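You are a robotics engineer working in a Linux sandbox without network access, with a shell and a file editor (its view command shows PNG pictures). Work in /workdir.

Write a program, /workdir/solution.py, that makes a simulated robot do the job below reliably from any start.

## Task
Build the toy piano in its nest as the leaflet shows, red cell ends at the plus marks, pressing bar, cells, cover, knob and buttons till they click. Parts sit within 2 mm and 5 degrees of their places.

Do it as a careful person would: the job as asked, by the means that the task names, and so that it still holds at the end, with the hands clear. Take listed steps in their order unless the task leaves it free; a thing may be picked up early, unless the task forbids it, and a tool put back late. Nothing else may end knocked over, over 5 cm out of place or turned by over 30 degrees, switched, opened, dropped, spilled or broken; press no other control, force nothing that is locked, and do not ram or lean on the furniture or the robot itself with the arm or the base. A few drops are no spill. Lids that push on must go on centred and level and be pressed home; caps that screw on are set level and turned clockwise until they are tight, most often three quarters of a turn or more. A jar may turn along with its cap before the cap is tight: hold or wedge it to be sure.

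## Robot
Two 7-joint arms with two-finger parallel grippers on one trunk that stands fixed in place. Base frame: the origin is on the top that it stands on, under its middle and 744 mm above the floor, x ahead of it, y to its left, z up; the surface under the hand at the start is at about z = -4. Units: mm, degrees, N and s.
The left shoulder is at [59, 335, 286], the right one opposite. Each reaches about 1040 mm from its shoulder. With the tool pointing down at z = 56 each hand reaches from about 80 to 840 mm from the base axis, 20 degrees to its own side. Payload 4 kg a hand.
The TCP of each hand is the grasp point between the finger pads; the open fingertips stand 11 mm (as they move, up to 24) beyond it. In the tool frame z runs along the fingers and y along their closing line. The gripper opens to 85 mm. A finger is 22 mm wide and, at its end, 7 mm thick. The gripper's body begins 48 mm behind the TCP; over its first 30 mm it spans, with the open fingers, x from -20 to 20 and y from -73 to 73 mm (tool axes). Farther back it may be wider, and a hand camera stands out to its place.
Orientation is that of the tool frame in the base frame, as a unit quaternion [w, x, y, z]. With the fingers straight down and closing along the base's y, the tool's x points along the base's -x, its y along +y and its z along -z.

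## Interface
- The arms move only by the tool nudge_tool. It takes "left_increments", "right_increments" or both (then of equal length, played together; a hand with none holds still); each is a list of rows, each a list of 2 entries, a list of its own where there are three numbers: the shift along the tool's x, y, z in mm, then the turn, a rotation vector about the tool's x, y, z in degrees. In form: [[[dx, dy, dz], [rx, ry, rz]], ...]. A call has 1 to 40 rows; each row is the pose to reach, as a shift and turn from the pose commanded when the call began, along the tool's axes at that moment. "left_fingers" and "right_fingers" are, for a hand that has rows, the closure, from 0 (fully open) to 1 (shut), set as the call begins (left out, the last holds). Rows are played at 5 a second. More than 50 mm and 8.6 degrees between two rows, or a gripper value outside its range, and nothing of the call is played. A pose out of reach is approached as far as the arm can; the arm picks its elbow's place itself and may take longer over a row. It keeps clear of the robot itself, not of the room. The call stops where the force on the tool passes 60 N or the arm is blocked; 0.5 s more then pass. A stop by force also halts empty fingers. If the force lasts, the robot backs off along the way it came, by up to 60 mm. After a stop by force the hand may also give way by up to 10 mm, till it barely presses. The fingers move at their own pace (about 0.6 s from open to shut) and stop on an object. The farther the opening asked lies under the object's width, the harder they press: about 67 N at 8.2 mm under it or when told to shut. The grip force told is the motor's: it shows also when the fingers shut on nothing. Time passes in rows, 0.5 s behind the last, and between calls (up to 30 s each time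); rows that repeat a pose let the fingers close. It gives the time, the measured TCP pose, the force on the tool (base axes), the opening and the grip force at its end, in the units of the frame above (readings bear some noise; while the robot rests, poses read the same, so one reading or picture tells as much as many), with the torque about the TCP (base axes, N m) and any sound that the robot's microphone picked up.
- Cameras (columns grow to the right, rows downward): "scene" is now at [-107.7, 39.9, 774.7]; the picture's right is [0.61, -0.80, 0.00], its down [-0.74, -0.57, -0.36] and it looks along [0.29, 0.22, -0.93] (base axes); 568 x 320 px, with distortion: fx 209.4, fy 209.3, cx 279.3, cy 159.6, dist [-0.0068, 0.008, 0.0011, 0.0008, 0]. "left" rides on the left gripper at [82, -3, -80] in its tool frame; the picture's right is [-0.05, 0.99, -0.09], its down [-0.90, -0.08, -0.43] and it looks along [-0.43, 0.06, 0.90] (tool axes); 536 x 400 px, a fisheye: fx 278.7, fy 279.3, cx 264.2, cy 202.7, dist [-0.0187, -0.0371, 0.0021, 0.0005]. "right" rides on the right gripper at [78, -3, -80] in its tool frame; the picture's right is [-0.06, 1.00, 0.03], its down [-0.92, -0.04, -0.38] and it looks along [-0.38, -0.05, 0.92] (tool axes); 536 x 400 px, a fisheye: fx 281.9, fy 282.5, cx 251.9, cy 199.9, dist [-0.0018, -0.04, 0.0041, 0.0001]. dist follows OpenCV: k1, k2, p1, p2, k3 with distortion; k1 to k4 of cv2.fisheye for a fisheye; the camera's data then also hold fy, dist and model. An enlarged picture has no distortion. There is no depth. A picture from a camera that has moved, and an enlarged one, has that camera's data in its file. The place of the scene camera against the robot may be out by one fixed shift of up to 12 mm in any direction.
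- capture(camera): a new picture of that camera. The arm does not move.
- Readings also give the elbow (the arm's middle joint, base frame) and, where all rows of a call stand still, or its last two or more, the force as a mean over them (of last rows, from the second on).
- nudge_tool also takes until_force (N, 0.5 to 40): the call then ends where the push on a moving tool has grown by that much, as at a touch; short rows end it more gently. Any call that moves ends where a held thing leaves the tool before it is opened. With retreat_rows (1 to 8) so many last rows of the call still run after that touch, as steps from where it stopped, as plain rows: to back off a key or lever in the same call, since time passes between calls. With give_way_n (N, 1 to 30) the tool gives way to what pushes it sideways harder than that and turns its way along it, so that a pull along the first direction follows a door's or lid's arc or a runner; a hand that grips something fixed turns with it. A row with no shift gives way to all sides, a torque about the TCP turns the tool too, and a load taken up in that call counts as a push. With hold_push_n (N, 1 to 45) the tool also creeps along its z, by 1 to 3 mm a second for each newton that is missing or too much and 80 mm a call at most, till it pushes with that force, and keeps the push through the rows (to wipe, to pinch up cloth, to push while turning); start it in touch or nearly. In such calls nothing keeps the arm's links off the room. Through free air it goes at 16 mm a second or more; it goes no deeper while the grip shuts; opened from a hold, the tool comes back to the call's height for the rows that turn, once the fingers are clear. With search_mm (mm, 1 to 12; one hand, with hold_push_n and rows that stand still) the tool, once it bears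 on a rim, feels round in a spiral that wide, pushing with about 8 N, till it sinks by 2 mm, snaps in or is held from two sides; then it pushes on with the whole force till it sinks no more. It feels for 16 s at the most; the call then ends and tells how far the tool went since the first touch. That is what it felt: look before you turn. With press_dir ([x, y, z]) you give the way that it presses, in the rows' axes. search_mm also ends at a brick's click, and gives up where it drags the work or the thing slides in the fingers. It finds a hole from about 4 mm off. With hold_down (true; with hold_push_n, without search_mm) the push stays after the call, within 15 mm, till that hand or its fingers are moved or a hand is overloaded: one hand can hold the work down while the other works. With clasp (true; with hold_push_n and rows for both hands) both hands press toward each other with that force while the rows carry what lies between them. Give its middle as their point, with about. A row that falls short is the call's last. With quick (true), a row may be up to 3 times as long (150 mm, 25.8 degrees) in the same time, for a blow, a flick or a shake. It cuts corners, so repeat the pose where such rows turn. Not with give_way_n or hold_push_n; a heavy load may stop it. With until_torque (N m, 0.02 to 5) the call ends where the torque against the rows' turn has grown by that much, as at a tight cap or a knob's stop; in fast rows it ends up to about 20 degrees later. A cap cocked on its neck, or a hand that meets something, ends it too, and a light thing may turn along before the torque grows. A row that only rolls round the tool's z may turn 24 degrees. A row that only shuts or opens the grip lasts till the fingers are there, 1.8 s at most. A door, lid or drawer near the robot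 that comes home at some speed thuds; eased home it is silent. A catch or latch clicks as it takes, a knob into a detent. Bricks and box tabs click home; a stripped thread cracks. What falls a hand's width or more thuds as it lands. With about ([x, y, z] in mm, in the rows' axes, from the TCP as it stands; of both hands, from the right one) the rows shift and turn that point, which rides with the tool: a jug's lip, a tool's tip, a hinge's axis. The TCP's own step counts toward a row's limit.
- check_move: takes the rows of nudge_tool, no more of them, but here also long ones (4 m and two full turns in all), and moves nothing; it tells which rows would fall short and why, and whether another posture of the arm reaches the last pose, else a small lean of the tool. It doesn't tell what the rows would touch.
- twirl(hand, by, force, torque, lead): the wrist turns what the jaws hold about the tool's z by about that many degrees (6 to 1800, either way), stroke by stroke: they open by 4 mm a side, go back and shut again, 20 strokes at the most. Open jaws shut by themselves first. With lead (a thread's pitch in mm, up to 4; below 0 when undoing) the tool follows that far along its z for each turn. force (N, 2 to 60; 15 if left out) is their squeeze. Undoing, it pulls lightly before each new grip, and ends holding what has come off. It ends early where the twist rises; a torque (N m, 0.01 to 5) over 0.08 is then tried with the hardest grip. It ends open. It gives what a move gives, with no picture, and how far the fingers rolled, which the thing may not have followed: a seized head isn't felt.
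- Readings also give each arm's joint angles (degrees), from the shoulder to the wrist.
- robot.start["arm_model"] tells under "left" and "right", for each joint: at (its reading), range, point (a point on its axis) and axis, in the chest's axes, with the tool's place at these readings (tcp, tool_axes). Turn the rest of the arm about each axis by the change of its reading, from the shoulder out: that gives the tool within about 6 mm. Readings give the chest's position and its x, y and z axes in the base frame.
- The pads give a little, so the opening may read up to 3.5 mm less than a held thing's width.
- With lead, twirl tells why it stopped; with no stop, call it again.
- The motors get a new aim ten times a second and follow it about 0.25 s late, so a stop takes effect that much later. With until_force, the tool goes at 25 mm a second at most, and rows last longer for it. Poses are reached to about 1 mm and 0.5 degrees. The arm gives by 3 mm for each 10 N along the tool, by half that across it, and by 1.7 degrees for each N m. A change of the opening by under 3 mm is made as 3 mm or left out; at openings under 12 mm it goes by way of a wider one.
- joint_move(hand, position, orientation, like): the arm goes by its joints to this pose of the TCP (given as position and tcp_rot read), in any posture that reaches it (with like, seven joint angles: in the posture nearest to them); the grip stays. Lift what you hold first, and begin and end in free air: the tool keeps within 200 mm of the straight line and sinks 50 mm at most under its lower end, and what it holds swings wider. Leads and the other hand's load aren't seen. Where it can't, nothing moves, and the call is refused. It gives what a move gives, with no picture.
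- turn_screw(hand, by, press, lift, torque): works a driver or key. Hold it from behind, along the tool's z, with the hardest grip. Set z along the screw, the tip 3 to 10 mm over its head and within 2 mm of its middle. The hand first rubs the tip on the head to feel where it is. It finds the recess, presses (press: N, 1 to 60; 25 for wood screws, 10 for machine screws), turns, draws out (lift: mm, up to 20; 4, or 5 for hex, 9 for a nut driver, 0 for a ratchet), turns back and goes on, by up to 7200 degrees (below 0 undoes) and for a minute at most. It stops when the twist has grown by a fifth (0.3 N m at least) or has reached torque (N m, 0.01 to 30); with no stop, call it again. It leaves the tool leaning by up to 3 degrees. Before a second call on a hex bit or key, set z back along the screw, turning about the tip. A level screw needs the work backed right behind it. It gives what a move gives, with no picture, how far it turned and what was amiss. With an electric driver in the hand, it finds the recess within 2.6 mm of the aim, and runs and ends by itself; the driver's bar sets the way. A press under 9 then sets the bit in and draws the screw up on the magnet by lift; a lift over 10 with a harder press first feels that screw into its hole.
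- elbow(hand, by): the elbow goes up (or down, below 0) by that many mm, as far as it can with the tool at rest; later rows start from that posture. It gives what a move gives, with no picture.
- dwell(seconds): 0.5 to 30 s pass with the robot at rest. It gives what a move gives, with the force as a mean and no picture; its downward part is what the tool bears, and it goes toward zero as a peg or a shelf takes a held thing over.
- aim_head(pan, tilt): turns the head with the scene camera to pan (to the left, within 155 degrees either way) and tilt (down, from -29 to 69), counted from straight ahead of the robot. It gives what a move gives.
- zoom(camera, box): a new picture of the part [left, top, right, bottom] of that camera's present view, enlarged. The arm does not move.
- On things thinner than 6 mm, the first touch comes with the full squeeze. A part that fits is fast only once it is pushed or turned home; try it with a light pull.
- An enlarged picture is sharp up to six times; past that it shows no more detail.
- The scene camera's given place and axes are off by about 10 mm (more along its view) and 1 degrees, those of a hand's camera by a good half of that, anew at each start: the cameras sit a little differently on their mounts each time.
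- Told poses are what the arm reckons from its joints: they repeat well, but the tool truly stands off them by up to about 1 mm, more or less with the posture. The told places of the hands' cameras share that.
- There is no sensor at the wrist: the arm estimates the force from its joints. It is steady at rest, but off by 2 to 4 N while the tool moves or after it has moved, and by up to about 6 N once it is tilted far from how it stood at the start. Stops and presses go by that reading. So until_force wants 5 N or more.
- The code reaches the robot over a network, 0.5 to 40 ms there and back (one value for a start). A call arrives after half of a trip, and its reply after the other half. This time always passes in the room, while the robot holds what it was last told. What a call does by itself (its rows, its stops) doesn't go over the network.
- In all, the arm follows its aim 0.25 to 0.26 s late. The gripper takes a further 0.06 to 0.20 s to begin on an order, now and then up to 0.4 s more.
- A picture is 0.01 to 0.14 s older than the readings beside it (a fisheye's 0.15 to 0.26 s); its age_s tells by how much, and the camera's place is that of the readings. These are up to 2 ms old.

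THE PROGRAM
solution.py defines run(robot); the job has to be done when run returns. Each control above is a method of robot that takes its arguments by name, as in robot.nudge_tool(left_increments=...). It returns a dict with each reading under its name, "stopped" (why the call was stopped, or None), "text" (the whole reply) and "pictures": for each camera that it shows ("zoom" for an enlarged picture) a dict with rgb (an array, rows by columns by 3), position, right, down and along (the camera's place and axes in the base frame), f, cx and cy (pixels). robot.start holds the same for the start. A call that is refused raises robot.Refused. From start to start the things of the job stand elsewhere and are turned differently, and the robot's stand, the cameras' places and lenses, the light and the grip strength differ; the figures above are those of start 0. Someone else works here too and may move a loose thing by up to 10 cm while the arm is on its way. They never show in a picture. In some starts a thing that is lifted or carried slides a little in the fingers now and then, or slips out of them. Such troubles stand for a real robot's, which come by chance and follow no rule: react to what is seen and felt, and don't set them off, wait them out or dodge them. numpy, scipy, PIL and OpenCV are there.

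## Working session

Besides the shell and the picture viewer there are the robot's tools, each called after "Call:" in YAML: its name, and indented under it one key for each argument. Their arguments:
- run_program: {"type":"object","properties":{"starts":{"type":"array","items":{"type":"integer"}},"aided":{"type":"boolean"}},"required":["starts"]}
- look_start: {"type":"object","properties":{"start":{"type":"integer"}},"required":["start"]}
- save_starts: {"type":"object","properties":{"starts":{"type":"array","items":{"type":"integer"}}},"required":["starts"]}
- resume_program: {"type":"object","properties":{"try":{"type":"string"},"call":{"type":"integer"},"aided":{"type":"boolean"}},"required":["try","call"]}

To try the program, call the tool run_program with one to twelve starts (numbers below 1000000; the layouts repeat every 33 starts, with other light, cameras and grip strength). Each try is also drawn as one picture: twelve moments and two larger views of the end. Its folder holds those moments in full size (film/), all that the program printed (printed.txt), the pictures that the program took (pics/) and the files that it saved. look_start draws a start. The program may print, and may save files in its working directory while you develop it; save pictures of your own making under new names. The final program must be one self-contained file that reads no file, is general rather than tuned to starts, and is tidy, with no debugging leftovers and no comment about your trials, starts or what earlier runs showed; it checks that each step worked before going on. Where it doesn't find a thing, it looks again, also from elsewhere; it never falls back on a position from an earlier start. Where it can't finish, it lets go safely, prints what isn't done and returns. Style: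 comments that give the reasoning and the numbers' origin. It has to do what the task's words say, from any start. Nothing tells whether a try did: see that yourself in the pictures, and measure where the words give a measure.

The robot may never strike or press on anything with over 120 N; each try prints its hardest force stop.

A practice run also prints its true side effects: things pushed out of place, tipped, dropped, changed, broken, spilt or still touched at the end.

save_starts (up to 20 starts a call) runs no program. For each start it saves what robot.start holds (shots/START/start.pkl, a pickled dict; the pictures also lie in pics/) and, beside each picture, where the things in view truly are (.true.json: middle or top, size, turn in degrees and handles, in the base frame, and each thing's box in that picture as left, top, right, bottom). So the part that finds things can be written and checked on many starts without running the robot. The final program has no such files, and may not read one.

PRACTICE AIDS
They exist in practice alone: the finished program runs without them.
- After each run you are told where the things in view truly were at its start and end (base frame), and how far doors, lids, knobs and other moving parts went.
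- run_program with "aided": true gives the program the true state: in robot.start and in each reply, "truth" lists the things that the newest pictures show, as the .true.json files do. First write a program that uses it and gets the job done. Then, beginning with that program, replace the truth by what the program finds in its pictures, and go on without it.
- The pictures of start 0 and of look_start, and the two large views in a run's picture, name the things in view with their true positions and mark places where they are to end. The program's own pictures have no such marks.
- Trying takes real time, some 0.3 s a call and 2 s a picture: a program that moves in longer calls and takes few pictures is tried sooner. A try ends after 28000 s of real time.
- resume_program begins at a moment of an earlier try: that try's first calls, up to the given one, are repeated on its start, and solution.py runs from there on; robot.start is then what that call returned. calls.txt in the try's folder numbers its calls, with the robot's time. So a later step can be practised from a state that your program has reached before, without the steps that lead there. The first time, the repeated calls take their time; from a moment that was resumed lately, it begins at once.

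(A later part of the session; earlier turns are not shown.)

```bash
cd /workdir && cat src/e_detect.py src/f_arm.py
```

```text
# ---------------------------------------------------------------------------
# Finding things roughly: their silhouettes are tried on a picture laid out flat.
# ---------------------------------------------------------------------------
class Plan:
    """A view laid out on the level z, north up being +y, within reach of a middle."""

    def __init__(self, view, z, middle, reach, cell):
        self.view, self.z, self.cell = view, z, cell
        corners = view.on_level(np.array([(0, 0), (1, 0), (0, 1), (1, 1)]) * view.size, z)[:, :2]
        self.origin = np.maximum(corners.min(0), np.asarray(middle[:2]) - reach)
        end = np.maximum(np.minimum(corners.max(0), np.asarray(middle[:2]) + reach), self.origin + 8 * cell)
        x, y = np.meshgrid(*(np.arange(a, b, cell) for a, b in zip(self.origin, end)))
        self.uv = view.project(np.dstack([x, y, np.full_like(x, z)]))[0]
        self.valid = view.shows(self.uv, 1)

    def lay(self, image):
        return sample(image, self.uv)

    def sources(self, likeness, soft):
        """The divergence of the likeness's gradient, clipped so that every clear edge counts alike.

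        Its sum over a silhouette is the length of outline along which likeness falls outward.
        """
        image = cv2.GaussianBlur(self.lay(likeness.astype(np.float32)), (0, 0), 0.9)
        gy, gx = np.gradient(image)
        weight = self.valid / (np.hypot(gx, gy) + soft)
        return -(np.gradient(gx * weight, axis=1) + np.gradient(gy * weight, axis=0)).astype(np.float32)

    def rings(self, radius, count):
        """The middles and scores of the best circles of that radius, be they lighter or darker than the ground."""
        gy, gx = np.gradient(cv2.GaussianBlur(self.lay(self.view.darkness()), (0, 0), 0.7))
        # Squared, a slope and its opposite are the same complex number.
        slopes = (gx + 1j * gy) ** 2 / (gx ** 2 + gy ** 2 + 0.02 ** 2) * self.valid
        steps = span(radius + 4, self.cell)
        offsets = steps + 1j * steps[:, None]
        ring = np.exp(-0.5 * ((np.abs(offsets) - radius) / 1.2) ** 2)
        ring = ring / ring.sum() * np.exp(2j * np.angle(offsets))
        scores = sum(cv2.filter2D(part(slopes).astype(np.float32), -1, part(ring)) for part in (np.real, np.imag))
        return [(self.origin + np.array(peak) * self.cell, score) for peak, score in peaks_of(scores, count, 20 / self.cell)]


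def peaks_of(scores, count, apart):
    for _ in range(count):
        _, score, _, peak = cv2.minMaxLoc(scores)
        cv2.circle(scores, peak, int(apart), -1.0, -1)
        yield peak, score


def stencil(plan, body, solids, half):
    """The body's silhouette on the plan, in a square around the body's origin."""
    fine = np.zeros((4 * (2 * half + 1),) * 2, np.uint8)
    eye = plan.view.eye
    for corners in solids:
        p = body.world(corners)
        shadow = eye[:2] + (p - eye)[:, :2] * (plan.z - eye[2]) / (p[:, 2:] - eye[2])
        px = ((shadow - body.pose[:2, 3]) / plan.cell + half + 0.5) * 4 - 0.5
        cv2.fillConvexPoly(fine, cv2.convexHull(np.rint(px).astype(np.int32)), 255)
    return cv2.resize(fine, None, fx=0.25, fy=0.25, interpolation=cv2.INTER_AREA).astype(np.float32) / 255


def match_outline(plan, layers, body, reach, yaws, count=1):
    """The best places within reach of the body's for its silhouette, each scored from 0 to 1.

    layers: for each of its colours, the sources of that colour and the solids that have it.
    """
    half = int((np.linalg.norm(body.shape.corners(), axis=1).max() * body.scale + 15) / plan.cell)
    wide = half + int(reach / plan.cell)
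    at = np.rint((body.pose[:2, 3] - plan.origin) / plan.cell)
    cut = np.float32([[1, 0, wide - at[0]], [0, 1, wide - at[1]]])
    windows = [cv2.warpAffine(sources, cut, (2 * wide + 1,) * 2) for sources, _ in layers]
    best = best_yaw = -1.0
    for yaw in yaws:
        turned = replace(body, pose=flat(*body.pose[:3, 3], yaw - yaw_of(body.pose)) @ shift(-body.pose[:3, 3]) @ body.pose)
        masks = [stencil(plan, turned, solids, half) for _, solids in layers]
        score = (sum(cv2.matchTemplate(window, mask, cv2.TM_CCORR) for window, mask in zip(windows, masks))
                 / sum(np.hypot(*np.gradient(mask)).sum() for mask in masks))
        best, best_yaw = np.maximum(best, score), np.where(score > best, yaw, best_yaw)
    found = []
    for peak, score in peaks_of(best, count, max(20 / plan.cell, half / 4)):
        x, y = plan.origin + (at + peak - (wide - half)) * plan.cell
        move = flat(x, y, body.pose[2, 3], best_yaw[peak[::-1]] - yaw_of(body.pose)) @ shift(-body.pose[:3, 3])
        found.append(replace(body.carried(move), score=score))
    return found


# ---------------------------------------------------------------------------
# The arms: what they reach, what they must keep clear of, and how they move and look.
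# ---------------------------------------------------------------------------
WIDE = 85.2                     # the opening read with the fingers fully open
DOWN = np.diag([1.0, -1, -1, 1])


class Setback(Exception):
    """A step did not work out; the text says what was seen or felt."""


class Lost(Exception):
    """A step cannot be done at all."""


def hand_pose(heading, tilt):
    """The tool with its camera toward the heading and the fingers leaning that way by tilt."""
    return turn(Z * heading) @ turn(Y * -tilt) @ DOWN


def zyz(R):
    return np.degrees([np.arctan2(R[1, 2], R[0, 2]), np.arccos(np.clip(R[2, 2], -1, 1)),
                       np.arctan2(R[2, 1], -R[2, 0])])


def straight(A, B, step):
    """Poses from A (left out) to B, at most step mm and a sixth of that in degrees apart."""
    distance, angle = gap(A, B)
    count = int(max(distance, angle * 6) / step) + 1
    return [blend(A, B, (i + 1) / count) for i in range(count)]


class Rig:
    """The robot with its newest readings."""

    def __init__(self, robot):
        self.robot = robot
        self.readings = dict(robot.start)
        self.clicks = 0

    def call(self, name, **arguments):
        try:
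            reply = getattr(self.robot, name)(**arguments)
        except self.robot.Refused as refusal:
            raise Setback(f"{name} was refused: {refusal}") from None
        self.readings.update(reply)
        self.clicks += any(sound in str(reply.get("heard")) for sound in ("snap", "click"))
        return reply


@dataclass
class Room:
    """The table's height, the middle of the leaflet's foot, and the robot's own columns (x, y, radius)."""
    table: float
    leaflet: np.ndarray
    columns: list
    tallest: float = 50.0       # the cover with its handle, while it lies on the table

    def clearance(self, balls):
        """The least gap between these balls (x, y, z, radius) and what stands up from the table."""
        x, y, z = apply(inv(self.leaflet), balls[:, :3]).T
        # The sheet is 420 mm wide, stands 265 high and leans back by 30 degrees against the wall;
        # another kit's leaflet stands in line with it on the right.
        beside = np.minimum(np.abs(x) - 212, 520 - x)
        gaps = [np.maximum.reduce([beside, z - 275, 0.5 * z - 0.866 * y]), 170 - y]
        gaps += [np.hypot(balls[:, 0] - a, balls[:, 1] - b) - r for a, b, r in self.columns]
        return float(np.min(np.array(gaps) - balls[:, 3]))


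class Arm:
    def __init__(self, rig, side):
        self.rig, self.side = rig, side
        self.sign = 1 if side == "left" else -1
        model = rig.readings["arm_model"][side]
        points = np.vstack([model["point"], model["tcp"]]) + rig.readings["chest position"]
        self.shoulder = np.append(points[0, :2], points[1, 2])
        self.upper, self.fore, self.hand = np.linalg.norm(points[3::2] - points[1:-1:2], axis=1)
        self.lens = rig.readings["pictures"][side]
        self.told_mount = inv(self.pose) @ camera_pose(self.lens)
        self.correction = np.eye(4)     # from the camera's told pose to its true one
        self.load = None                # the held part, in the tool frame
        self.held_at = 0.0              # the opening read when it was taken
        self.aim, self.aim_readings = self.pose, 1      # the pose commanded, and how many readings tell it
        self.room = self.other = None
        self.parked = False

    def read(self, name):
        return np.array(self.rig.readings[f"{self.side}_{name}"], float)

    @property
    def pose(self):
        T = shift(self.read("position"))
        T[:3, :3] = Rotation.from_quat(np.roll(self.read("tcp_rot"), -1)).as_matrix()
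        return T

    @property
    def opening(self):
        return float(np.clip(self.read("opening"), 0, WIDE))

    @property
    def mount(self):
        return self.told_mount @ self.correction

    # Reach ---------------------------------------------------------------
    def wrist(self, T):
        return T[:3, 3] - self.hand * T[:3, 2] - self.shoulder

    def bend(self, T):
        squares = np.sum(self.wrist(T) ** 2) - self.upper ** 2 - self.fore ** 2
        return np.degrees(np.arccos(np.clip(squares / (2 * self.upper * self.fore), -1, 1)))

    def joints_for(self, T, swivel):
        """Shoulder and wrist are ball joints, so the elbow's swivel from straight up fixes all seven angles."""
        line, bend = unit(self.wrist(T)), self.bend(T)
        out = turn(line * swivel)[:3, :3] @ unit(Z - line * line[2])
        upper = unit(line * (self.upper + self.fore * np.cos(np.radians(bend)))
                     + out * self.fore * np.sin(np.radians(bend)))
        hinge = np.cross(out, line)
        frame = np.column_stack([np.cross(hinge, upper), hinge, upper])
        first = zyz(frame)
        if abs(first[2]) > 90:
            first = first * (1, -1, 1) + (180, 0, 180)
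        last = zyz((frame @ turn(Y * bend)[:3, :3]).T @ T[:3, :3]) + (0, 0, 180)
        return wrap(np.r_[first * (-self.sign, 1, self.sign), bend, last * (self.sign, 1, self.sign)])

    def posture(self, T):
        """Joint angles a few degrees inside their ranges, and how strained they are; None if out of reach."""
        bend = self.bend(T)
        if 20 < bend < 142.5:
            for swivel in (0, 10, -10, 20, -20, 32, -32):
                q = self.joints_for(T, swivel)
                if abs(q[4]) < 125 and 15 < q[5] < 112 and abs(q[6]) < 168:
                    return q, abs(swivel) + max(0, bend - 137) * 3 + max(0, 38 - bend)
        return None

    def balls(self, T, opening=None, load=None):
        """Balls (x, y, z, radius) that fill the fingers, palm, camera and wrist, and mark a load's corners."""
        opening = self.opening if opening is None else opening
        tip = fingertip(opening)
        rows = [(0, g * y, z, r) for g in (-1, 1) for y, z, r in (
            (opening / 2 + 3, tip - 12, 12), (opening / 2 + 20, tip - 62, 22), (43 + opening / 10, -68, 22))]
        rows += [(0, 0, z, 48) for z in (-100, -170, -240, -310)] + [(80, 0, -90, 30)]
        if load is not None:
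            rows += [(*p, 0) for p in load.world(load.shape.corners())]
        rows = np.array(rows, float)
        rows[:, :3] = apply(T, rows[:, :3])
        return rows

    # Paths ---------------------------------------------------------------
    def chart(self, T, roll):
        """A pose as the wrist's bearing and radius, the height, the tool's lean, and its spin.

        Straight lines in these values stay within reach and wind the last joint (now at roll) the right way.
        """
        wrist = self.wrist(T)
        bearing = np.degrees(np.arctan2(wrist[1], wrist[0]))
        local = turn(Z * -bearing) @ T
        lean = unit(np.cross(-Z, local[:3, 2])) * (180 - tilt_of(local))
        near = -self.sign * roll
        spin = near + wrap(yaw_of(turn(-lean) @ local) - near)
        return np.array([bearing, np.hypot(*wrist[:2]), T[2, 3], lean[0], lean[1], spin])

    def charted(self, values):
        bearing, radius, height, lean_x, lean_y, spin = values
        swing = turn(Z * bearing)
        T = swing @ turn((lean_x, lean_y, 0)) @ hand_pose(spin, 0)
        T[:3, 3] = self.shoulder + swing[:3, 0] * radius + self.hand * T[:3, 2]
        T[2, 3] = height
        return T

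    def sweep(self, a, b):
        coarse = [self.charted(a + (b - a) * t) for t in np.linspace(0, 1, 7)]
        # A row may be 50 mm and 8.6 degrees long.
        count = int(6 * max(max(d / 44, angle / 7.8) for d, angle in map(gap, coarse, coarse[1:]))) + 1
        return [self.charted(a + (b - a) * (i + 1) / count) for i in range(count)]

    def aloft(self, T):
        """The pose, raised if need be till hand and load pass over all that lies on the table."""
        balls = self.balls(T, load=self.load)
        return shift(Z * max(0, self.room.table + self.room.tallest + 14 - np.min(balls[:, 2] - balls[:, 3]))) @ T

    def route(self, A, B, roll):
        """The sweep from A to B, with a step aside at either end where it would graze something."""
        def room_for(poses):
            if not all(15 < self.bend(T) < 144.5 for T in poses):
                return -1e3
            return self.room.clearance(np.vstack([self.balls(T, load=self.load) for T in poses]))

        def asides(T):
            forward, outward = -self.room.leaflet[:3, 1], unit((T[:3, 3] - self.shoulder) * (1, 1, 0))
            return [0 * Z, forward * 60, outward * 70, X * 80, forward * 130, outward * 150, forward * 60 + Z * 150]

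        wanted = min(12, room_for([A]) - 1, room_for([B]) - 1)
        tried = []
        for a, b in sorted(itertools.product(asides(A), asides(B)), key=lambda ab: np.linalg.norm(ab, axis=1).sum()):
            first, last = shift(a) @ A, shift(b) @ B
            poses = (straight(A, first, 35) + self.sweep(self.chart(first, self.read("joint angles")[6]),
                                                         self.chart(last, roll)) + straight(last, B, 35))
            tried.append((room_for(poses), poses))
            if tried[-1][0] >= wanted:
                break
        room, poses = max(tried, key=lambda pair: pair[0])
        if room < min(wanted, -5):
            raise Setback(f"the {self.side} hand has no free way")
        return poses

    # Moves ---------------------------------------------------------------
    def play(self, poses, opening=None, **options):
        """Plays these poses as rows.

        Rows count from the pose commanded, which is not told. The joints stick and slip around it
        by up to 0.6 mm at the tool, so it is taken as the mean of the readings since the last long move.
        """
        back = inv(self.aim)
        options[f"{self.side}_increments"] = [[(back @ T)[:3, 3].tolist(), rotvec(back @ T).tolist()] for T in poses]
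        if opening is not None:
            options[f"{self.side}_fingers"] = float(np.clip(1 - opening / WIDE, 0, 1))
        reply = self.rig.call("nudge_tool", **options)
        distance, angle = gap(self.aim, poses[-1])
        kept = distance < 100 and angle < 10 and self.near(poses[-1], 2) and not reply["stopped"]
        self.aim_readings = min(self.aim_readings + 1, 8) if kept else 1
        self.aim = blend(poses[-1], self.pose, 1 / self.aim_readings)
        if self.load is not None and self.opening < self.held_at - 3:
            raise Setback("it slipped out of the fingers")
        return reply

    def grip(self, opening):
        self.play([self.aim] * 3, opening)

    def move(self, T, step=25, opening=None, **options):
        """A straight move. The repeated rows let the arm come to rest before a picture, which is 0.26 s old."""
        return self.play(straight(self.aim, T, step) + [T] * 2, opening, **options)

    def feel(self, T, step=5):
        """A slow move that ends at a touch; gives how far short it ended."""
        self.move(T, step, until_force=8)
        return gap(self.pose, T)[0]

    def press(self, force, **options):
        """Pushes straight down with that force."""
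        return self.play([self.aim] * 6, hold_push_n=force, press_dir=(-self.aim[2, :3]).tolist(), **options)

    def ease(self):
        """Takes most of a push off, but not all, so as not to pull; the arm gives by 0.3 mm a newton."""
        for _ in range(3):
            if self.read("ft_force")[2] > 14:
                self.move(shift(Z * 0.3 * (self.read("ft_force")[2] - 6)) @ self.aim)

    def release(self, spare):
        """Opens by that much and draws the fingers straight up."""
        self.load = None
        self.ease()
        self.grip(max(self.opening + spare, 12.5))
        self.play(straight(self.aim, shift(Z * 25) @ self.aim, 8))

    def travel(self, T, opening=None):
        """Goes to that pose, or as near above it as is clear of things, with the other arm out of the way."""
        self.other.park()
        self.parked = False
        self.fly(T, opening)

    def fly(self, T, opening=None):
        here, A, B = self.aim, self.aloft(self.aim), self.aloft(T)
        if self.posture(B) is None:
            raise Setback(f"out of the {self.side} hand's reach")
        joints = self.posture(B)[0]
        poses = straight(here, A, 25) + self.route(A, B, joints[6]) + [B] * 3
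        # At 22 rows a call, its whole turn stays under 180 degrees.
        for part in np.array_split(np.array(poses), (len(poses) + 21) // 22):
            reply = self.play(list(part), opening)
            if reply["stopped"] or not self.near(part[-1]):
                break
        # The arm lets its elbow drift, and may wind its shoulder up to the stops that way.
        wound = np.abs(self.read("joint angles")[[0, 2, 4]]) > (155, 125, 150)
        if not self.near(B) or wound.any():
            if np.linalg.norm(self.read("ft_force")) > 20:
                raise Setback(f"the {self.side} hand met something on its way")
            self.change_posture(B)

    def near(self, T, within=5):
        distance, angle = gap(self.pose, T)
        return distance < within and angle < 0.4 * within

    def change_posture(self, T):
        """Goes by the joints where rows fall short; from higher up, since the tool may then sink by 50 mm."""
        high = shift(Z * 60) @ T
        joints = (self.posture(high) or self.posture(T))[0]
        self.move(shift(Z * 60) @ self.aloft(self.pose))
        quaternion = np.roll(Rotation.from_matrix(T[:3, :3]).as_quat(), 1)
        self.rig.call("joint_move", hand=self.side, position=high[:3, 3].tolist(),
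                      orientation=quaternion.tolist(), like=joints.tolist())
        self.aim = self.pose
        self.move(T)
        if not self.near(T):
            raise Setback(f"the {self.side} hand fell short")

    def park(self):
        """Folds the arm away to its own side, above the height of the leaflets."""
        if not self.parked:
            spin = self.chart(self.pose, self.read("joint angles")[6])[5]
            self.fly(self.charted([self.sign * 70, 320, 310, 0, 0, np.clip(spin, -140, 140)]))
            self.parked = True

    # Pictures ------------------------------------------------------------
    def outlooks(self, point, distance, slant=12):
        """Poses within reach from which the camera sees that point, at a slant toward the fingers (which are at 40)."""
        ahead = np.array([-np.sin(np.radians(slant)), 0, np.cos(np.radians(slant))])
        found = []
        for heading, tilt in itertools.product(range(0, 360, 20), (0, 15, 30, 45)):
            T = shift(point) @ hand_pose(heading, tilt) @ shift(-self.mount[:3, 3] - ahead * distance)
            posture = self.posture(T)
            if posture and posture[1] < 12 and self.room.clearance(self.balls(T, WIDE)) > 25:
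                found.append(T)
        return found

    def effort(self, T):
        """About how many rows the way there takes."""
        now = self.chart(self.pose, self.read("joint angles")[6])
        then = self.chart(T, self.joints_for(T, 0)[6])
        distance, angle = gap(self.pose, T)
        return max(distance / 44, angle / 7.8, abs(then[5] - now[5]) / 10) + 20 * self.parked

    def look(self, points):
        """An enlarged picture that holds these points, as far as the camera sees them."""
        lens = self.lens
        q = apply(inv(self.pose @ self.mount), points)
        # The fisheye's frame ends at slopes of about 1.2 sideways and 0.85 up and down.
        limit = np.array([1.1, 0.85])
        slopes = np.clip(q[:, :2] / np.maximum(q[:, 2:], 1), -limit, limit)
        # Enlarged pictures are square, and gain nothing past six times.
        half = np.clip(np.ptp(slopes, axis=0).max() / 2, 0.17, 0.8)
        middle = np.clip((slopes.min(0) + slopes.max(0)) / 2, half - limit, limit - half)
        corners = middle + half * np.array([(-1, -1), (-1, 1), (1, -1), (1, 1)])
        angle = np.arctan(np.linalg.norm(corners, axis=1, keepdims=True))
        radius = angle * np.polyval(np.append(lens["dist"][::-1], 1), angle ** 2) * lens["f"]
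        uv = np.clip(unit(corners) * radius + (lens["cx"], lens["cy"]), 0, lens["rgb"].shape[1::-1])
        box = [int(v) for v in np.sort(uv, axis=0)[1:3].ravel()]
        picture = self.rig.call("zoom", camera=self.side, box=box)["pictures"]["zoom"]
        told = camera_pose(picture)
        return View(picture, told @ self.correction, [Body(gripper_shape(self.opening), told @ inv(self.told_mount))])

    def look_over(self, body):
        """Pictures of all of the body; of a long one, in two halves to get more detail."""
        corners = body.shape.corners()
        size, middle = np.ptp(corners, axis=0), corners.mean(0)
        corners = corners + 8 * np.sign(corners - middle)
        if size.max() < 80:
            return [self.look(body.world(corners))]
        along = size == size.max()
        return [self.look(body.world(np.where(along, half(corners, middle), corners))) for half in (np.minimum, np.maximum)]


def around(point, reach):
    return np.asarray(point, float) + reach * np.array([X, -X, Y, -Y])
```

```bash
cd /workdir && cat src/g_setup.py src/h_kit.py src/i_find.py
```

```text
# ---------------------------------------------------------------------------
# Setting up: where the base and the leaflet are, and how the hand cameras truly sit.
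# ---------------------------------------------------------------------------
def blueness(view):
    r, g, b = view.smooth.transpose(2, 0, 1)
    return np.clip((b - r) / (b + r + 10) * 10 - 1, 0, 1) * (g > r)


def base_outline(view, guess, reach, yaws, scales):
    """The base by its blue silhouette."""
    block = Shape()
    block.box((-128, -99, 0), (128, 75, 16), edges=False)
    plan = Plan(view, guess[2, 3] + 12, guess[:3, 3], reach + 200, 2 + reach / 400)
    layers = [(plan.sources(blueness(view), 0.08), block.solids())]
    return max((match_outline(plan, layers, Body(block, guess, scale), reach, yaws)[0] for scale in scales),
               key=lambda body: body.score)


def base_from_head(rig):
    """Good to some 25 mm. The player's side faces the robot, so the base's x points about along -y."""
    picture = rig.robot.start["pictures"]["scene"]
    for pan in (0, 45, -45, None):
        base = base_outline(View(picture, camera_pose(picture)), flat(350, 0, 6, 0), 560, span(44, 2) - 90, (0.95, 1.03))
        if base.score > 0.3:
            return base
        if pan is not None:
            rig.call("aim_head", pan=pan, tilt=62)
            picture = rig.call("capture", camera="scene")["pictures"]["scene"]
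    raise Setback("the base is nowhere to be seen")


def base_from_hand(view, guess):
    """The base in one picture. Its size stands in for its distance, which only a second place can tell apart."""
    rough = base_outline(view, guess, 60, yaw_of(guess) + span(9, 1.5), 1 + span(0.15, 0.025))
    return fit(replace(rough, shape=base_shape()), [view], (5, 5, 0, 1, 1, 2, 0.03), widths=(1.5, 1, 0.6, 0.3, 0.2),
               search=(span(4, 1), span(4, 1), 0, 0, 0, span(1, 0.5), span(0.024, 0.008)))


def solve_mount(arm, base, doubt, sights, pads):
    """The camera's correction, and the level base, that agree best with all that was seen.

    sights: pairs of the camera's told pose and the base in the camera's frame.
    pads: places of the TCP in the camera's frame. The arm's own errors are about 0.3 mm and 0.07 degrees.
    """
    def unpack(x):
        return shift(x[:3]) @ turn(x[3:6]), nudged(base, np.r_[x[6:9], 0, 0, x[9:]])

    def misses(x):
        correction, body = unpack(x)
        rows = [x / np.r_[10, 10, 10, 1, 1, 1, doubt]]
        for told, seen in sights:
            pose = seen.pose.copy()
            pose[:3, 3] *= body.scale / seen.scale
            miss = inv(body.pose) @ told @ correction @ pose
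            rows += [miss[:3, 3] / 0.3, rotvec(miss) / 0.07]
        return np.concatenate(rows + [apply(arm.told_mount @ correction, p) / 0.35 for p in pads])

    return unpack(least_squares(misses, np.zeros(11), loss="soft_l1", f_scale=3).x)


def redness_of_marks(view, base):
    """For each cell's place, how much redder its right mark is than its left: plus is red, minus is white."""
    points = base.world([(x + g * MARK_X + d, MARK_Y, 0) for x in CELL_X for g in (-1, 1) for d in (-2, 0, 2)])
    r, g, _ = sample(view.smooth, view.project(points)[0]).T
    redness = ((r - g) / (r + g + 10)).reshape(3, 2, 3).mean(2)
    return (redness[:, 1] - redness[:, 0]) * view.sees(points).reshape(3, 6).all(1)


def read_leaflet(arms, base):
    """The sheet, and the hues that it shows for the keys, the buttons and the knob, from left to right."""
    room, block = arms[0].room, Shape()
    block.box(on_panel(-128, -100) - on_panel(0, -68), on_panel(128, -36) - on_panel(0, -68), edges=False)
    frame = room.leaflet @ turn(X * 60)
    point = apply(frame, on_panel(0, 0))
    places = [(arm, T) for arm in arms for T in arm.outlooks(point, 300)]
    for side in (0, 0.6, -0.6, 0):
        def cost(place):
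            askew = np.linalg.norm(unit((place[1] @ place[0].mount)[:3, 3] - point) - unit(frame[:3, 2] + side * frame[:3, 0]))
            return 60 * askew + place[0].effort(place[1])

        arm, T = places.pop(int(np.argmin([cost(place) for place in places])))
        with suppress(Setback):
            arm.travel(T, WIDE)
            view = arm.look(around(point, 125))
            level = view.carried(inv(frame))
            # The row of keys is the one solid block of strong colour on the sheet's lower part.
            plan = Plan(level, 0, on_panel(0, -68), 130, 1)
            layers = [(plan.sources(np.clip(view.hsv[..., 1] / 0.15 - 2, 0, 1), 0.08), block.solids())]
            row = max((match_outline(plan, layers, Body(block, shift(on_panel(0, -68)), scale), 60, [0])[0]
                       for scale in 1 + span(0.14, 0.02)), key=lambda body: body.score)
            sheet = Body(leaflet_shape(), shift(row.world(-on_panel(0, -68))), row.scale)
            sheet = fit(sheet, [level], (5, 5, 0, 1, 2, 2, 0.03), widths=(1.5, 1, 0.6, 0.5),
                        search=(span(6, 1), span(5, 1), 0, 0, 0, span(1.5, 0.5), span(0.04, 0.01))).carried(frame)
            if sheet.score > 0.7:
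                sheet = rescaled(sheet, view, sheet.scale * (view.eye[2] - room.table) / (view.eye[2] - sheet.pose[2, 3]))
                spots = [(x, -68) for x in KEY_X] + [(x, -14) for x in SOCKET_X] + [(94, 27)]
                if view.sees(sheet.world([on_panel(*spot) for spot in spots])).all():
                    return sheet, [view.hue_at(sheet.world(around(on_panel(*spot), 1.2))) for spot in spots]
    raise Setback("the leaflet cannot be read")


def calibrate(arm, base, doubt, count):
    """Looks at the base from count places and at the hand's own pads; gives the base and its marks' redness."""
    places = []
    for distance in (250, 300, 360, 430):
        if len(places) < 8:
            places += arm.outlooks(base.world((0, -10, 8)), distance)
    sights, been, redness = [], [], 0
    while places and len(sights) < count and len(been) < count + 3:
        def novelty(T):
            gaps = [gap(T @ arm.mount, U @ arm.mount) for U in been]
            return min([min(d, 200) + min(angle, 110) for d, angle in gaps], default=0) - 3 * arm.effort(T)

        been.append(places.pop(int(np.argmax([novelty(T) for T in places]))))
        with suppress(Setback):
            arm.travel(been[-1], WIDE)
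            view = arm.look(around(base.world((0, -10, 8)), 150))
            seen = base_from_hand(view, base.pose)
            if seen.score > 0.62 and seen.count > 600:
                sights.append((view.pose @ inv(arm.correction), seen.carried(inv(view.pose))))
                redness += redness_of_marks(view, seen)
    if len(sights) < count - 1:
        raise Setback(f"the {arm.side} camera does not make out the base")
    arm.correction, _ = solve_mount(arm, base, doubt, sights, [])
    # Views from above hardly tell how far back along the fingers the camera sits; the pads do.
    pads = []
    for opening in (70, 48, 59, 80):
        if len(pads) < 2:
            arm.grip(opening)
            view = arm.look(around(arm.pose[:3, 3], opening / 2 + 25))
            hand = view.blockers.pop()
            for reach, step, widths in ((12, 1.5, (2, 1)), (3, 0.5, (0.6, 0.3, 0.2))):
                hand = fit(hand, [view], (9, 9, 9, 0, 0, 0, 0), search=[span(reach, step)] * 3 + [0] * 4, widths=widths)
            if hand.score > 0.75:
                pads.append((inv(view.pose) @ hand.pose)[:3, 3])
    arm.correction, base = solve_mount(arm, base, doubt, sights, pads)
    return replace(base, shape=base_shape()), redness


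# ---------------------------------------------------------------------------
# The parts: how each kind is held, and where each one belongs.
# ---------------------------------------------------------------------------
HUES = dict(red=3, orange=26, yellow=50, green=129, teal=181, blue=221, purple=268, pink=332)
ROUND = 15      # a round part counts as looking the same after every turn of so many degrees


@dataclass(frozen=True)
class Grip:
    """Where the pads take a part. Lengths are in the part's own frame, at scale 1."""
    width: float            # between the pads
    tips: float             # the height down to which the fingertips reach
    top: float              # the part's height there
    place: tuple = (0, 0)
    heading: int = 0        # the way that the held faces run
    cost: float = 0.0

    def shifted(self, *offsets):
        """This grip, and the same at these offsets along x, for where something is in the way."""
        return [replace(self, place=(x, self.place[1]), cost=12 * (abs(x) > abs(offsets[0]))) for x in offsets]


@dataclass(eq=False)
class Kind:
    name: str
    shape: Shape
    repeat: int             # the turn after which it looks the same
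    grips: list
    entry: float            # how far above its seat it meets the pins or rims that guide it
    rest: float = 3.0       # about how high above the table its origin waits
    squeeze: float = 9.0    # how far under its width the fingers are told to close
    drop: float = 0.0       # how far above its seat it is let go, where the fingers have no room lower down
    clicks: bool = False

    @property
    def size(self):
        return float(np.linalg.norm(np.ptp(self.shape.corners(), axis=0)))


# The board and the rubber strip are held by their edges, so gently; the board between two of the
# base's fins. A key's body has neighbours 2 mm away, but the stems are 20 mm apart. The rings
# around the speaker and the buttons are 6 mm high.
BOARD = Kind("contact board", board_shape(), 180, Grip(22, -1.5, 1.6).shifted(14, -14, 42, -42), 10.6,
             rest=13.6, squeeze=3, drop=7)
STRIP = Kind("dome strip", strip_shape(8), 180, [Grip(16, -0.6, 2.8)], 9, rest=7, squeeze=3, drop=2.5)
KEY = Kind("key", key_shape(), 360, [Grip(8.1, 5, 13.75, (0, -22), 90), Grip(25.8, 4, 14, (0, -72), 90, 30)], 14, rest=2)
BAR = Kind("key bar", bar_shape(), 180, Grip(14, 1.5, 8).shifted(0, 42, -42), 7.5, rest=13.6, clicks=True)
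SPEAKER = Kind("speaker", speaker_shape(), ROUND, [Grip(39.6, 6, 12)], 6, squeeze=5, drop=3)
CELL = Kind("cell", cell_shape(), 360, Grip(14.3, -3.5, 3.5).shifted(0, 20, -20) + [Grip(50.4, -3.5, 3.5, (0, 0), 90, 20)],
            12.3, rest=12, clicks=True)
COVER = Kind("cover", cover_shape(), 360, Grip(8.6, 7.5, 24, (0, 9.3)).shifted(0, 25, -25), 8, rest=22.7, clicks=True)
BUTTON = Kind("button", cap_shape(8.95, 12.85, 6.8, 15.7), ROUND, [Grip(17.9, 7, 12.85)], 6, rest=4, clicks=True)
KNOB = Kind("knob", cap_shape(12.45, 13.4, 11.1, 15.2), ROUND, [Grip(24.9, 5, 13.4)], 9, rest=4, clicks=True)


@dataclass(eq=False)
class Part:
    name: str
    kind: Kind
    seat: np.ndarray        # its pose on the base
    hue: float = None
    body: Body = None       # where it was last seen
    seated: bool = False
    failures: list = field(default_factory=list)    # the manners of holding it that did not work out
    bumps: list = field(default_factory=list)       # where the fingers met something beside it


def parts_list(hues, redness):
    """The parts in the leaflet's order, with the colours read from it and the cells turned to the plus marks."""
    def coloured(kind, seats, seen, names):
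        _, order = linear_sum_assignment(wrap(np.subtract.outer(seen, [HUES[name] for name in names])) ** 2)
        return [Part(f"{names[i]} {kind.name}", kind, seat, HUES[names[i]]) for i, seat in zip(order, seats)]

    names = list(HUES)
    return [Part(BOARD.name, BOARD, shift(0, -72, 2.05)),
            Part(STRIP.name, STRIP, shift(0, -72, 3.65)),
            *coloured(KEY, [shift(x, 0, 12.8) for x in KEY_X], hues[:8], names),
            Part(BAR.name, BAR, shift(0, 0, 25.6)),
            Part(SPEAKER.name, SPEAKER, shift(-96, 39, 0)),
            *[Part(f"cell {i + 1}", CELL, flat(x, 41, 10.9, 0 if redness[i] > 0 else 180)) for i, x in enumerate(CELL_X)],
            Part(COVER.name, COVER, shift(0, 19, 38.7)),
            *coloured(KNOB, [shift(94, 27, 38.7)], hues[11:], names),
            *coloured(BUTTON, [shift(x, -14, 38.7) for x in SOCKET_X], hues[8:11], names)]


# ---------------------------------------------------------------------------
# Spotting the parts in a picture of the table.
# ---------------------------------------------------------------------------
def colouring(kind, hue):
    """The kind's colours (a hue, "dark", "grey" or "light"), each with the solids that have it."""
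    solids = kind.shape.solids()
    if kind is CELL:
        red, black = Shape(), Shape()
        red.drum((7.9, 0, 0), 7.13, 16.1, axis=0)
        black.drum((-25.2, 0, 0), 7.13, 33.1, axis=0)
        return [(HUES["red"], red.solids()), ("dark", black.solids())]
    if kind is SPEAKER:
        # Its glossy top shows anything from black to light grey.
        return [("grey", solids)]
    return [({BOARD: 140, STRIP: "dark", BAR: "dark", COVER: "light"}.get(kind, hue), solids)]


def outlines(view, kind, hue, table, scale, middle, reach):
    """Places within reach of the middle where that kind's silhouette fits the colours of the view."""
    level = table + kind.rest
    size = np.ptp(kind.shape.corners(), axis=0)
    if kind is SPEAKER:
        rings = Plan(view, level + size[2], middle, reach + size[0], 1).rings(size[0] / 2 * scale, 6)
        return [Body(kind.shape, shift(*place, level), scale, score ** 2) for place, score in rings]
    plan = Plan(view, level + 4, middle, reach + size.max() / 2, 2 if size.max() > 80 else 1.2)
    colours = colouring(kind, hue)
    if isinstance(colours[0][0], str):
        extent = np.array(plan.valid.shape[::-1]) * plan.cell
        places, leeway, count = [plan.origin + extent / 2], extent.max() / 2, 8
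    else:
        patches = (plan.lay(view.tint(colours[0][0])) > 0.5) & plan.valid
        _, _, stats, middles = cv2.connectedComponentsWithStats(patches.astype(np.uint8))
        share = stats[:, cv2.CC_STAT_AREA] * plan.cell ** 2 / (size[0] * size[1])
        places, leeway, count = plan.origin + middles[(share > 0.15) & (share < 3)] * plan.cell, min(0.7 * size.max(), 75), 1
    if len(places) == 0:
        return []
    layers = [(plan.sources(view.darkness() * (1 if colour == "dark" else -1), 0.06) if isinstance(colour, str)
               else plan.sources(view.tint(colour), 0.08), solids) for colour, solids in colours]
    # From one turn to the next, the far end moves by about 4 mm.
    yaws = [0] if kind.repeat == ROUND else np.arange(0, kind.repeat, 500 / size.max())
    found = [body for place in places
             for body in match_outline(plan, layers, Body(kind.shape, shift(*place, level), scale), leeway, yaws, count)]
    return found + [replace(body, pose=body.pose @ flat(0, 2, 0, 180)) for body in found if kind is COVER]


def purity(view, kind, hue, body):
    """From 0 to 1, how far the body's silhouette has the kind's colours and a band around it has not."""
    px = view.f / view.project(body.middle)[1]
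    result = 1.0
    for colour, solids in colouring(kind, hue):
        mask = view.silhouette([body.world(corners) for corners in solids])
        depth, distance = (cv2.distanceTransform(m, cv2.DIST_L2, 3) / px for m in (mask, 1 - mask))
        inside, band = (depth > 2) & view.open, (distance > 2.5) & (distance < 5) & view.open
        if inside.sum() < 8 or band.sum() < 8:
            return 0.0
        if colour == "grey":
            result *= np.mean(view.chroma()[inside] < 0.5)
        elif isinstance(colour, str):
            shade = view.darkness() * (1 if colour == "dark" else -1)
            result *= np.mean(shade[band] < np.percentile(shade[inside], 30) - 0.1) * np.mean(view.chroma()[inside] < 0.5)
        else:
            tint = view.tint(colour)
            result *= tint[inside].mean() * max(0.0, 1 - 2 * tint[band].mean())
    return float(result)


def freedom(kind, across, up, angle):
    """Doubts for a fit, without the turn that a round part does not show."""
    return across, across, up, angle * (kind is not CELL), angle, angle * (kind.repeat != ROUND), 0


def best_fit(kind, body, views, doubt, others=(), **options):
    """Like fit; for the limp strip, with the bend that suits it best."""
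    if kind is not STRIP:
        return fit(body, views, doubt, others, **options)
    fits = {}
    for curls in (range(-30, 16, 5), None):
        best = max(fits, key=lambda curl: fits[curl].score, default=0)
        for curl in curls or (best - 2, best - 1, best + 1, best + 2):
            fits[curl] = fit(replace(body, shape=strip_shape(curl)), views, doubt, others, **options)
    return max(fits.values(), key=lambda found: found.score)


def pinned_down(kind, body, view):
    """The body fitted to one view, from a place good to 3 mm across the line of sight.

    Its height stays, and its scale takes up the error in that.
    """
    swing = 0 if kind.repeat == ROUND else min(np.degrees(6 / kind.size), 9)
    lean = min(600 / kind.size, 10)
    doubt, widths = (5, 5, 0, lean * (kind is not CELL), lean, swing, 0.03), (1.2, 0.8, 0.5, 0.3, 0.2)
    body = fit(centred(body), [view], doubt, widths=widths,
               search=(span(3, 1), span(3, 1), 0, 0, 0, np.unique(swing * span(1, 0.25)), 0))
    if kind in (BOARD, STRIP, BAR):
        # Any long shadow has two such sides; the ends, holes, pads and domes tell the part.
        ends = fit(replace(body, shape=body.shape.crosswise()), [view], (30, 0, 0, 0, 0, 0, 0.03), widths=(0.8, 0.5),
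                   search=(span(30, 0.5), 0, 0, 0, 0, 0, span(0.03, 0.005)))
        body = fit(replace(ends, shape=body.shape), [view], doubt, widths=widths[1:])
        body.score *= ends.score
    return body


def spot(view, kind, hue, table, scale, middle, reach):
    """The things in the view that look like that kind in that hue; true ones score 0.4 or more."""
    found = []
    for rough in outlines(view, kind, hue, table, scale, middle, reach):
        if rough.score > 0.25 and view.sees(rough.middle[None])[0]:
            body = pinned_down(kind, rough, view)
            score = body.score * min(rough.score / 0.65, 1) * purity(view, kind, hue, body)
            if score > 0.2:
                found.append(replace(body, score=score, scale=scale, hue=view.hue_at(around(body.middle, 3))))
    return found
```

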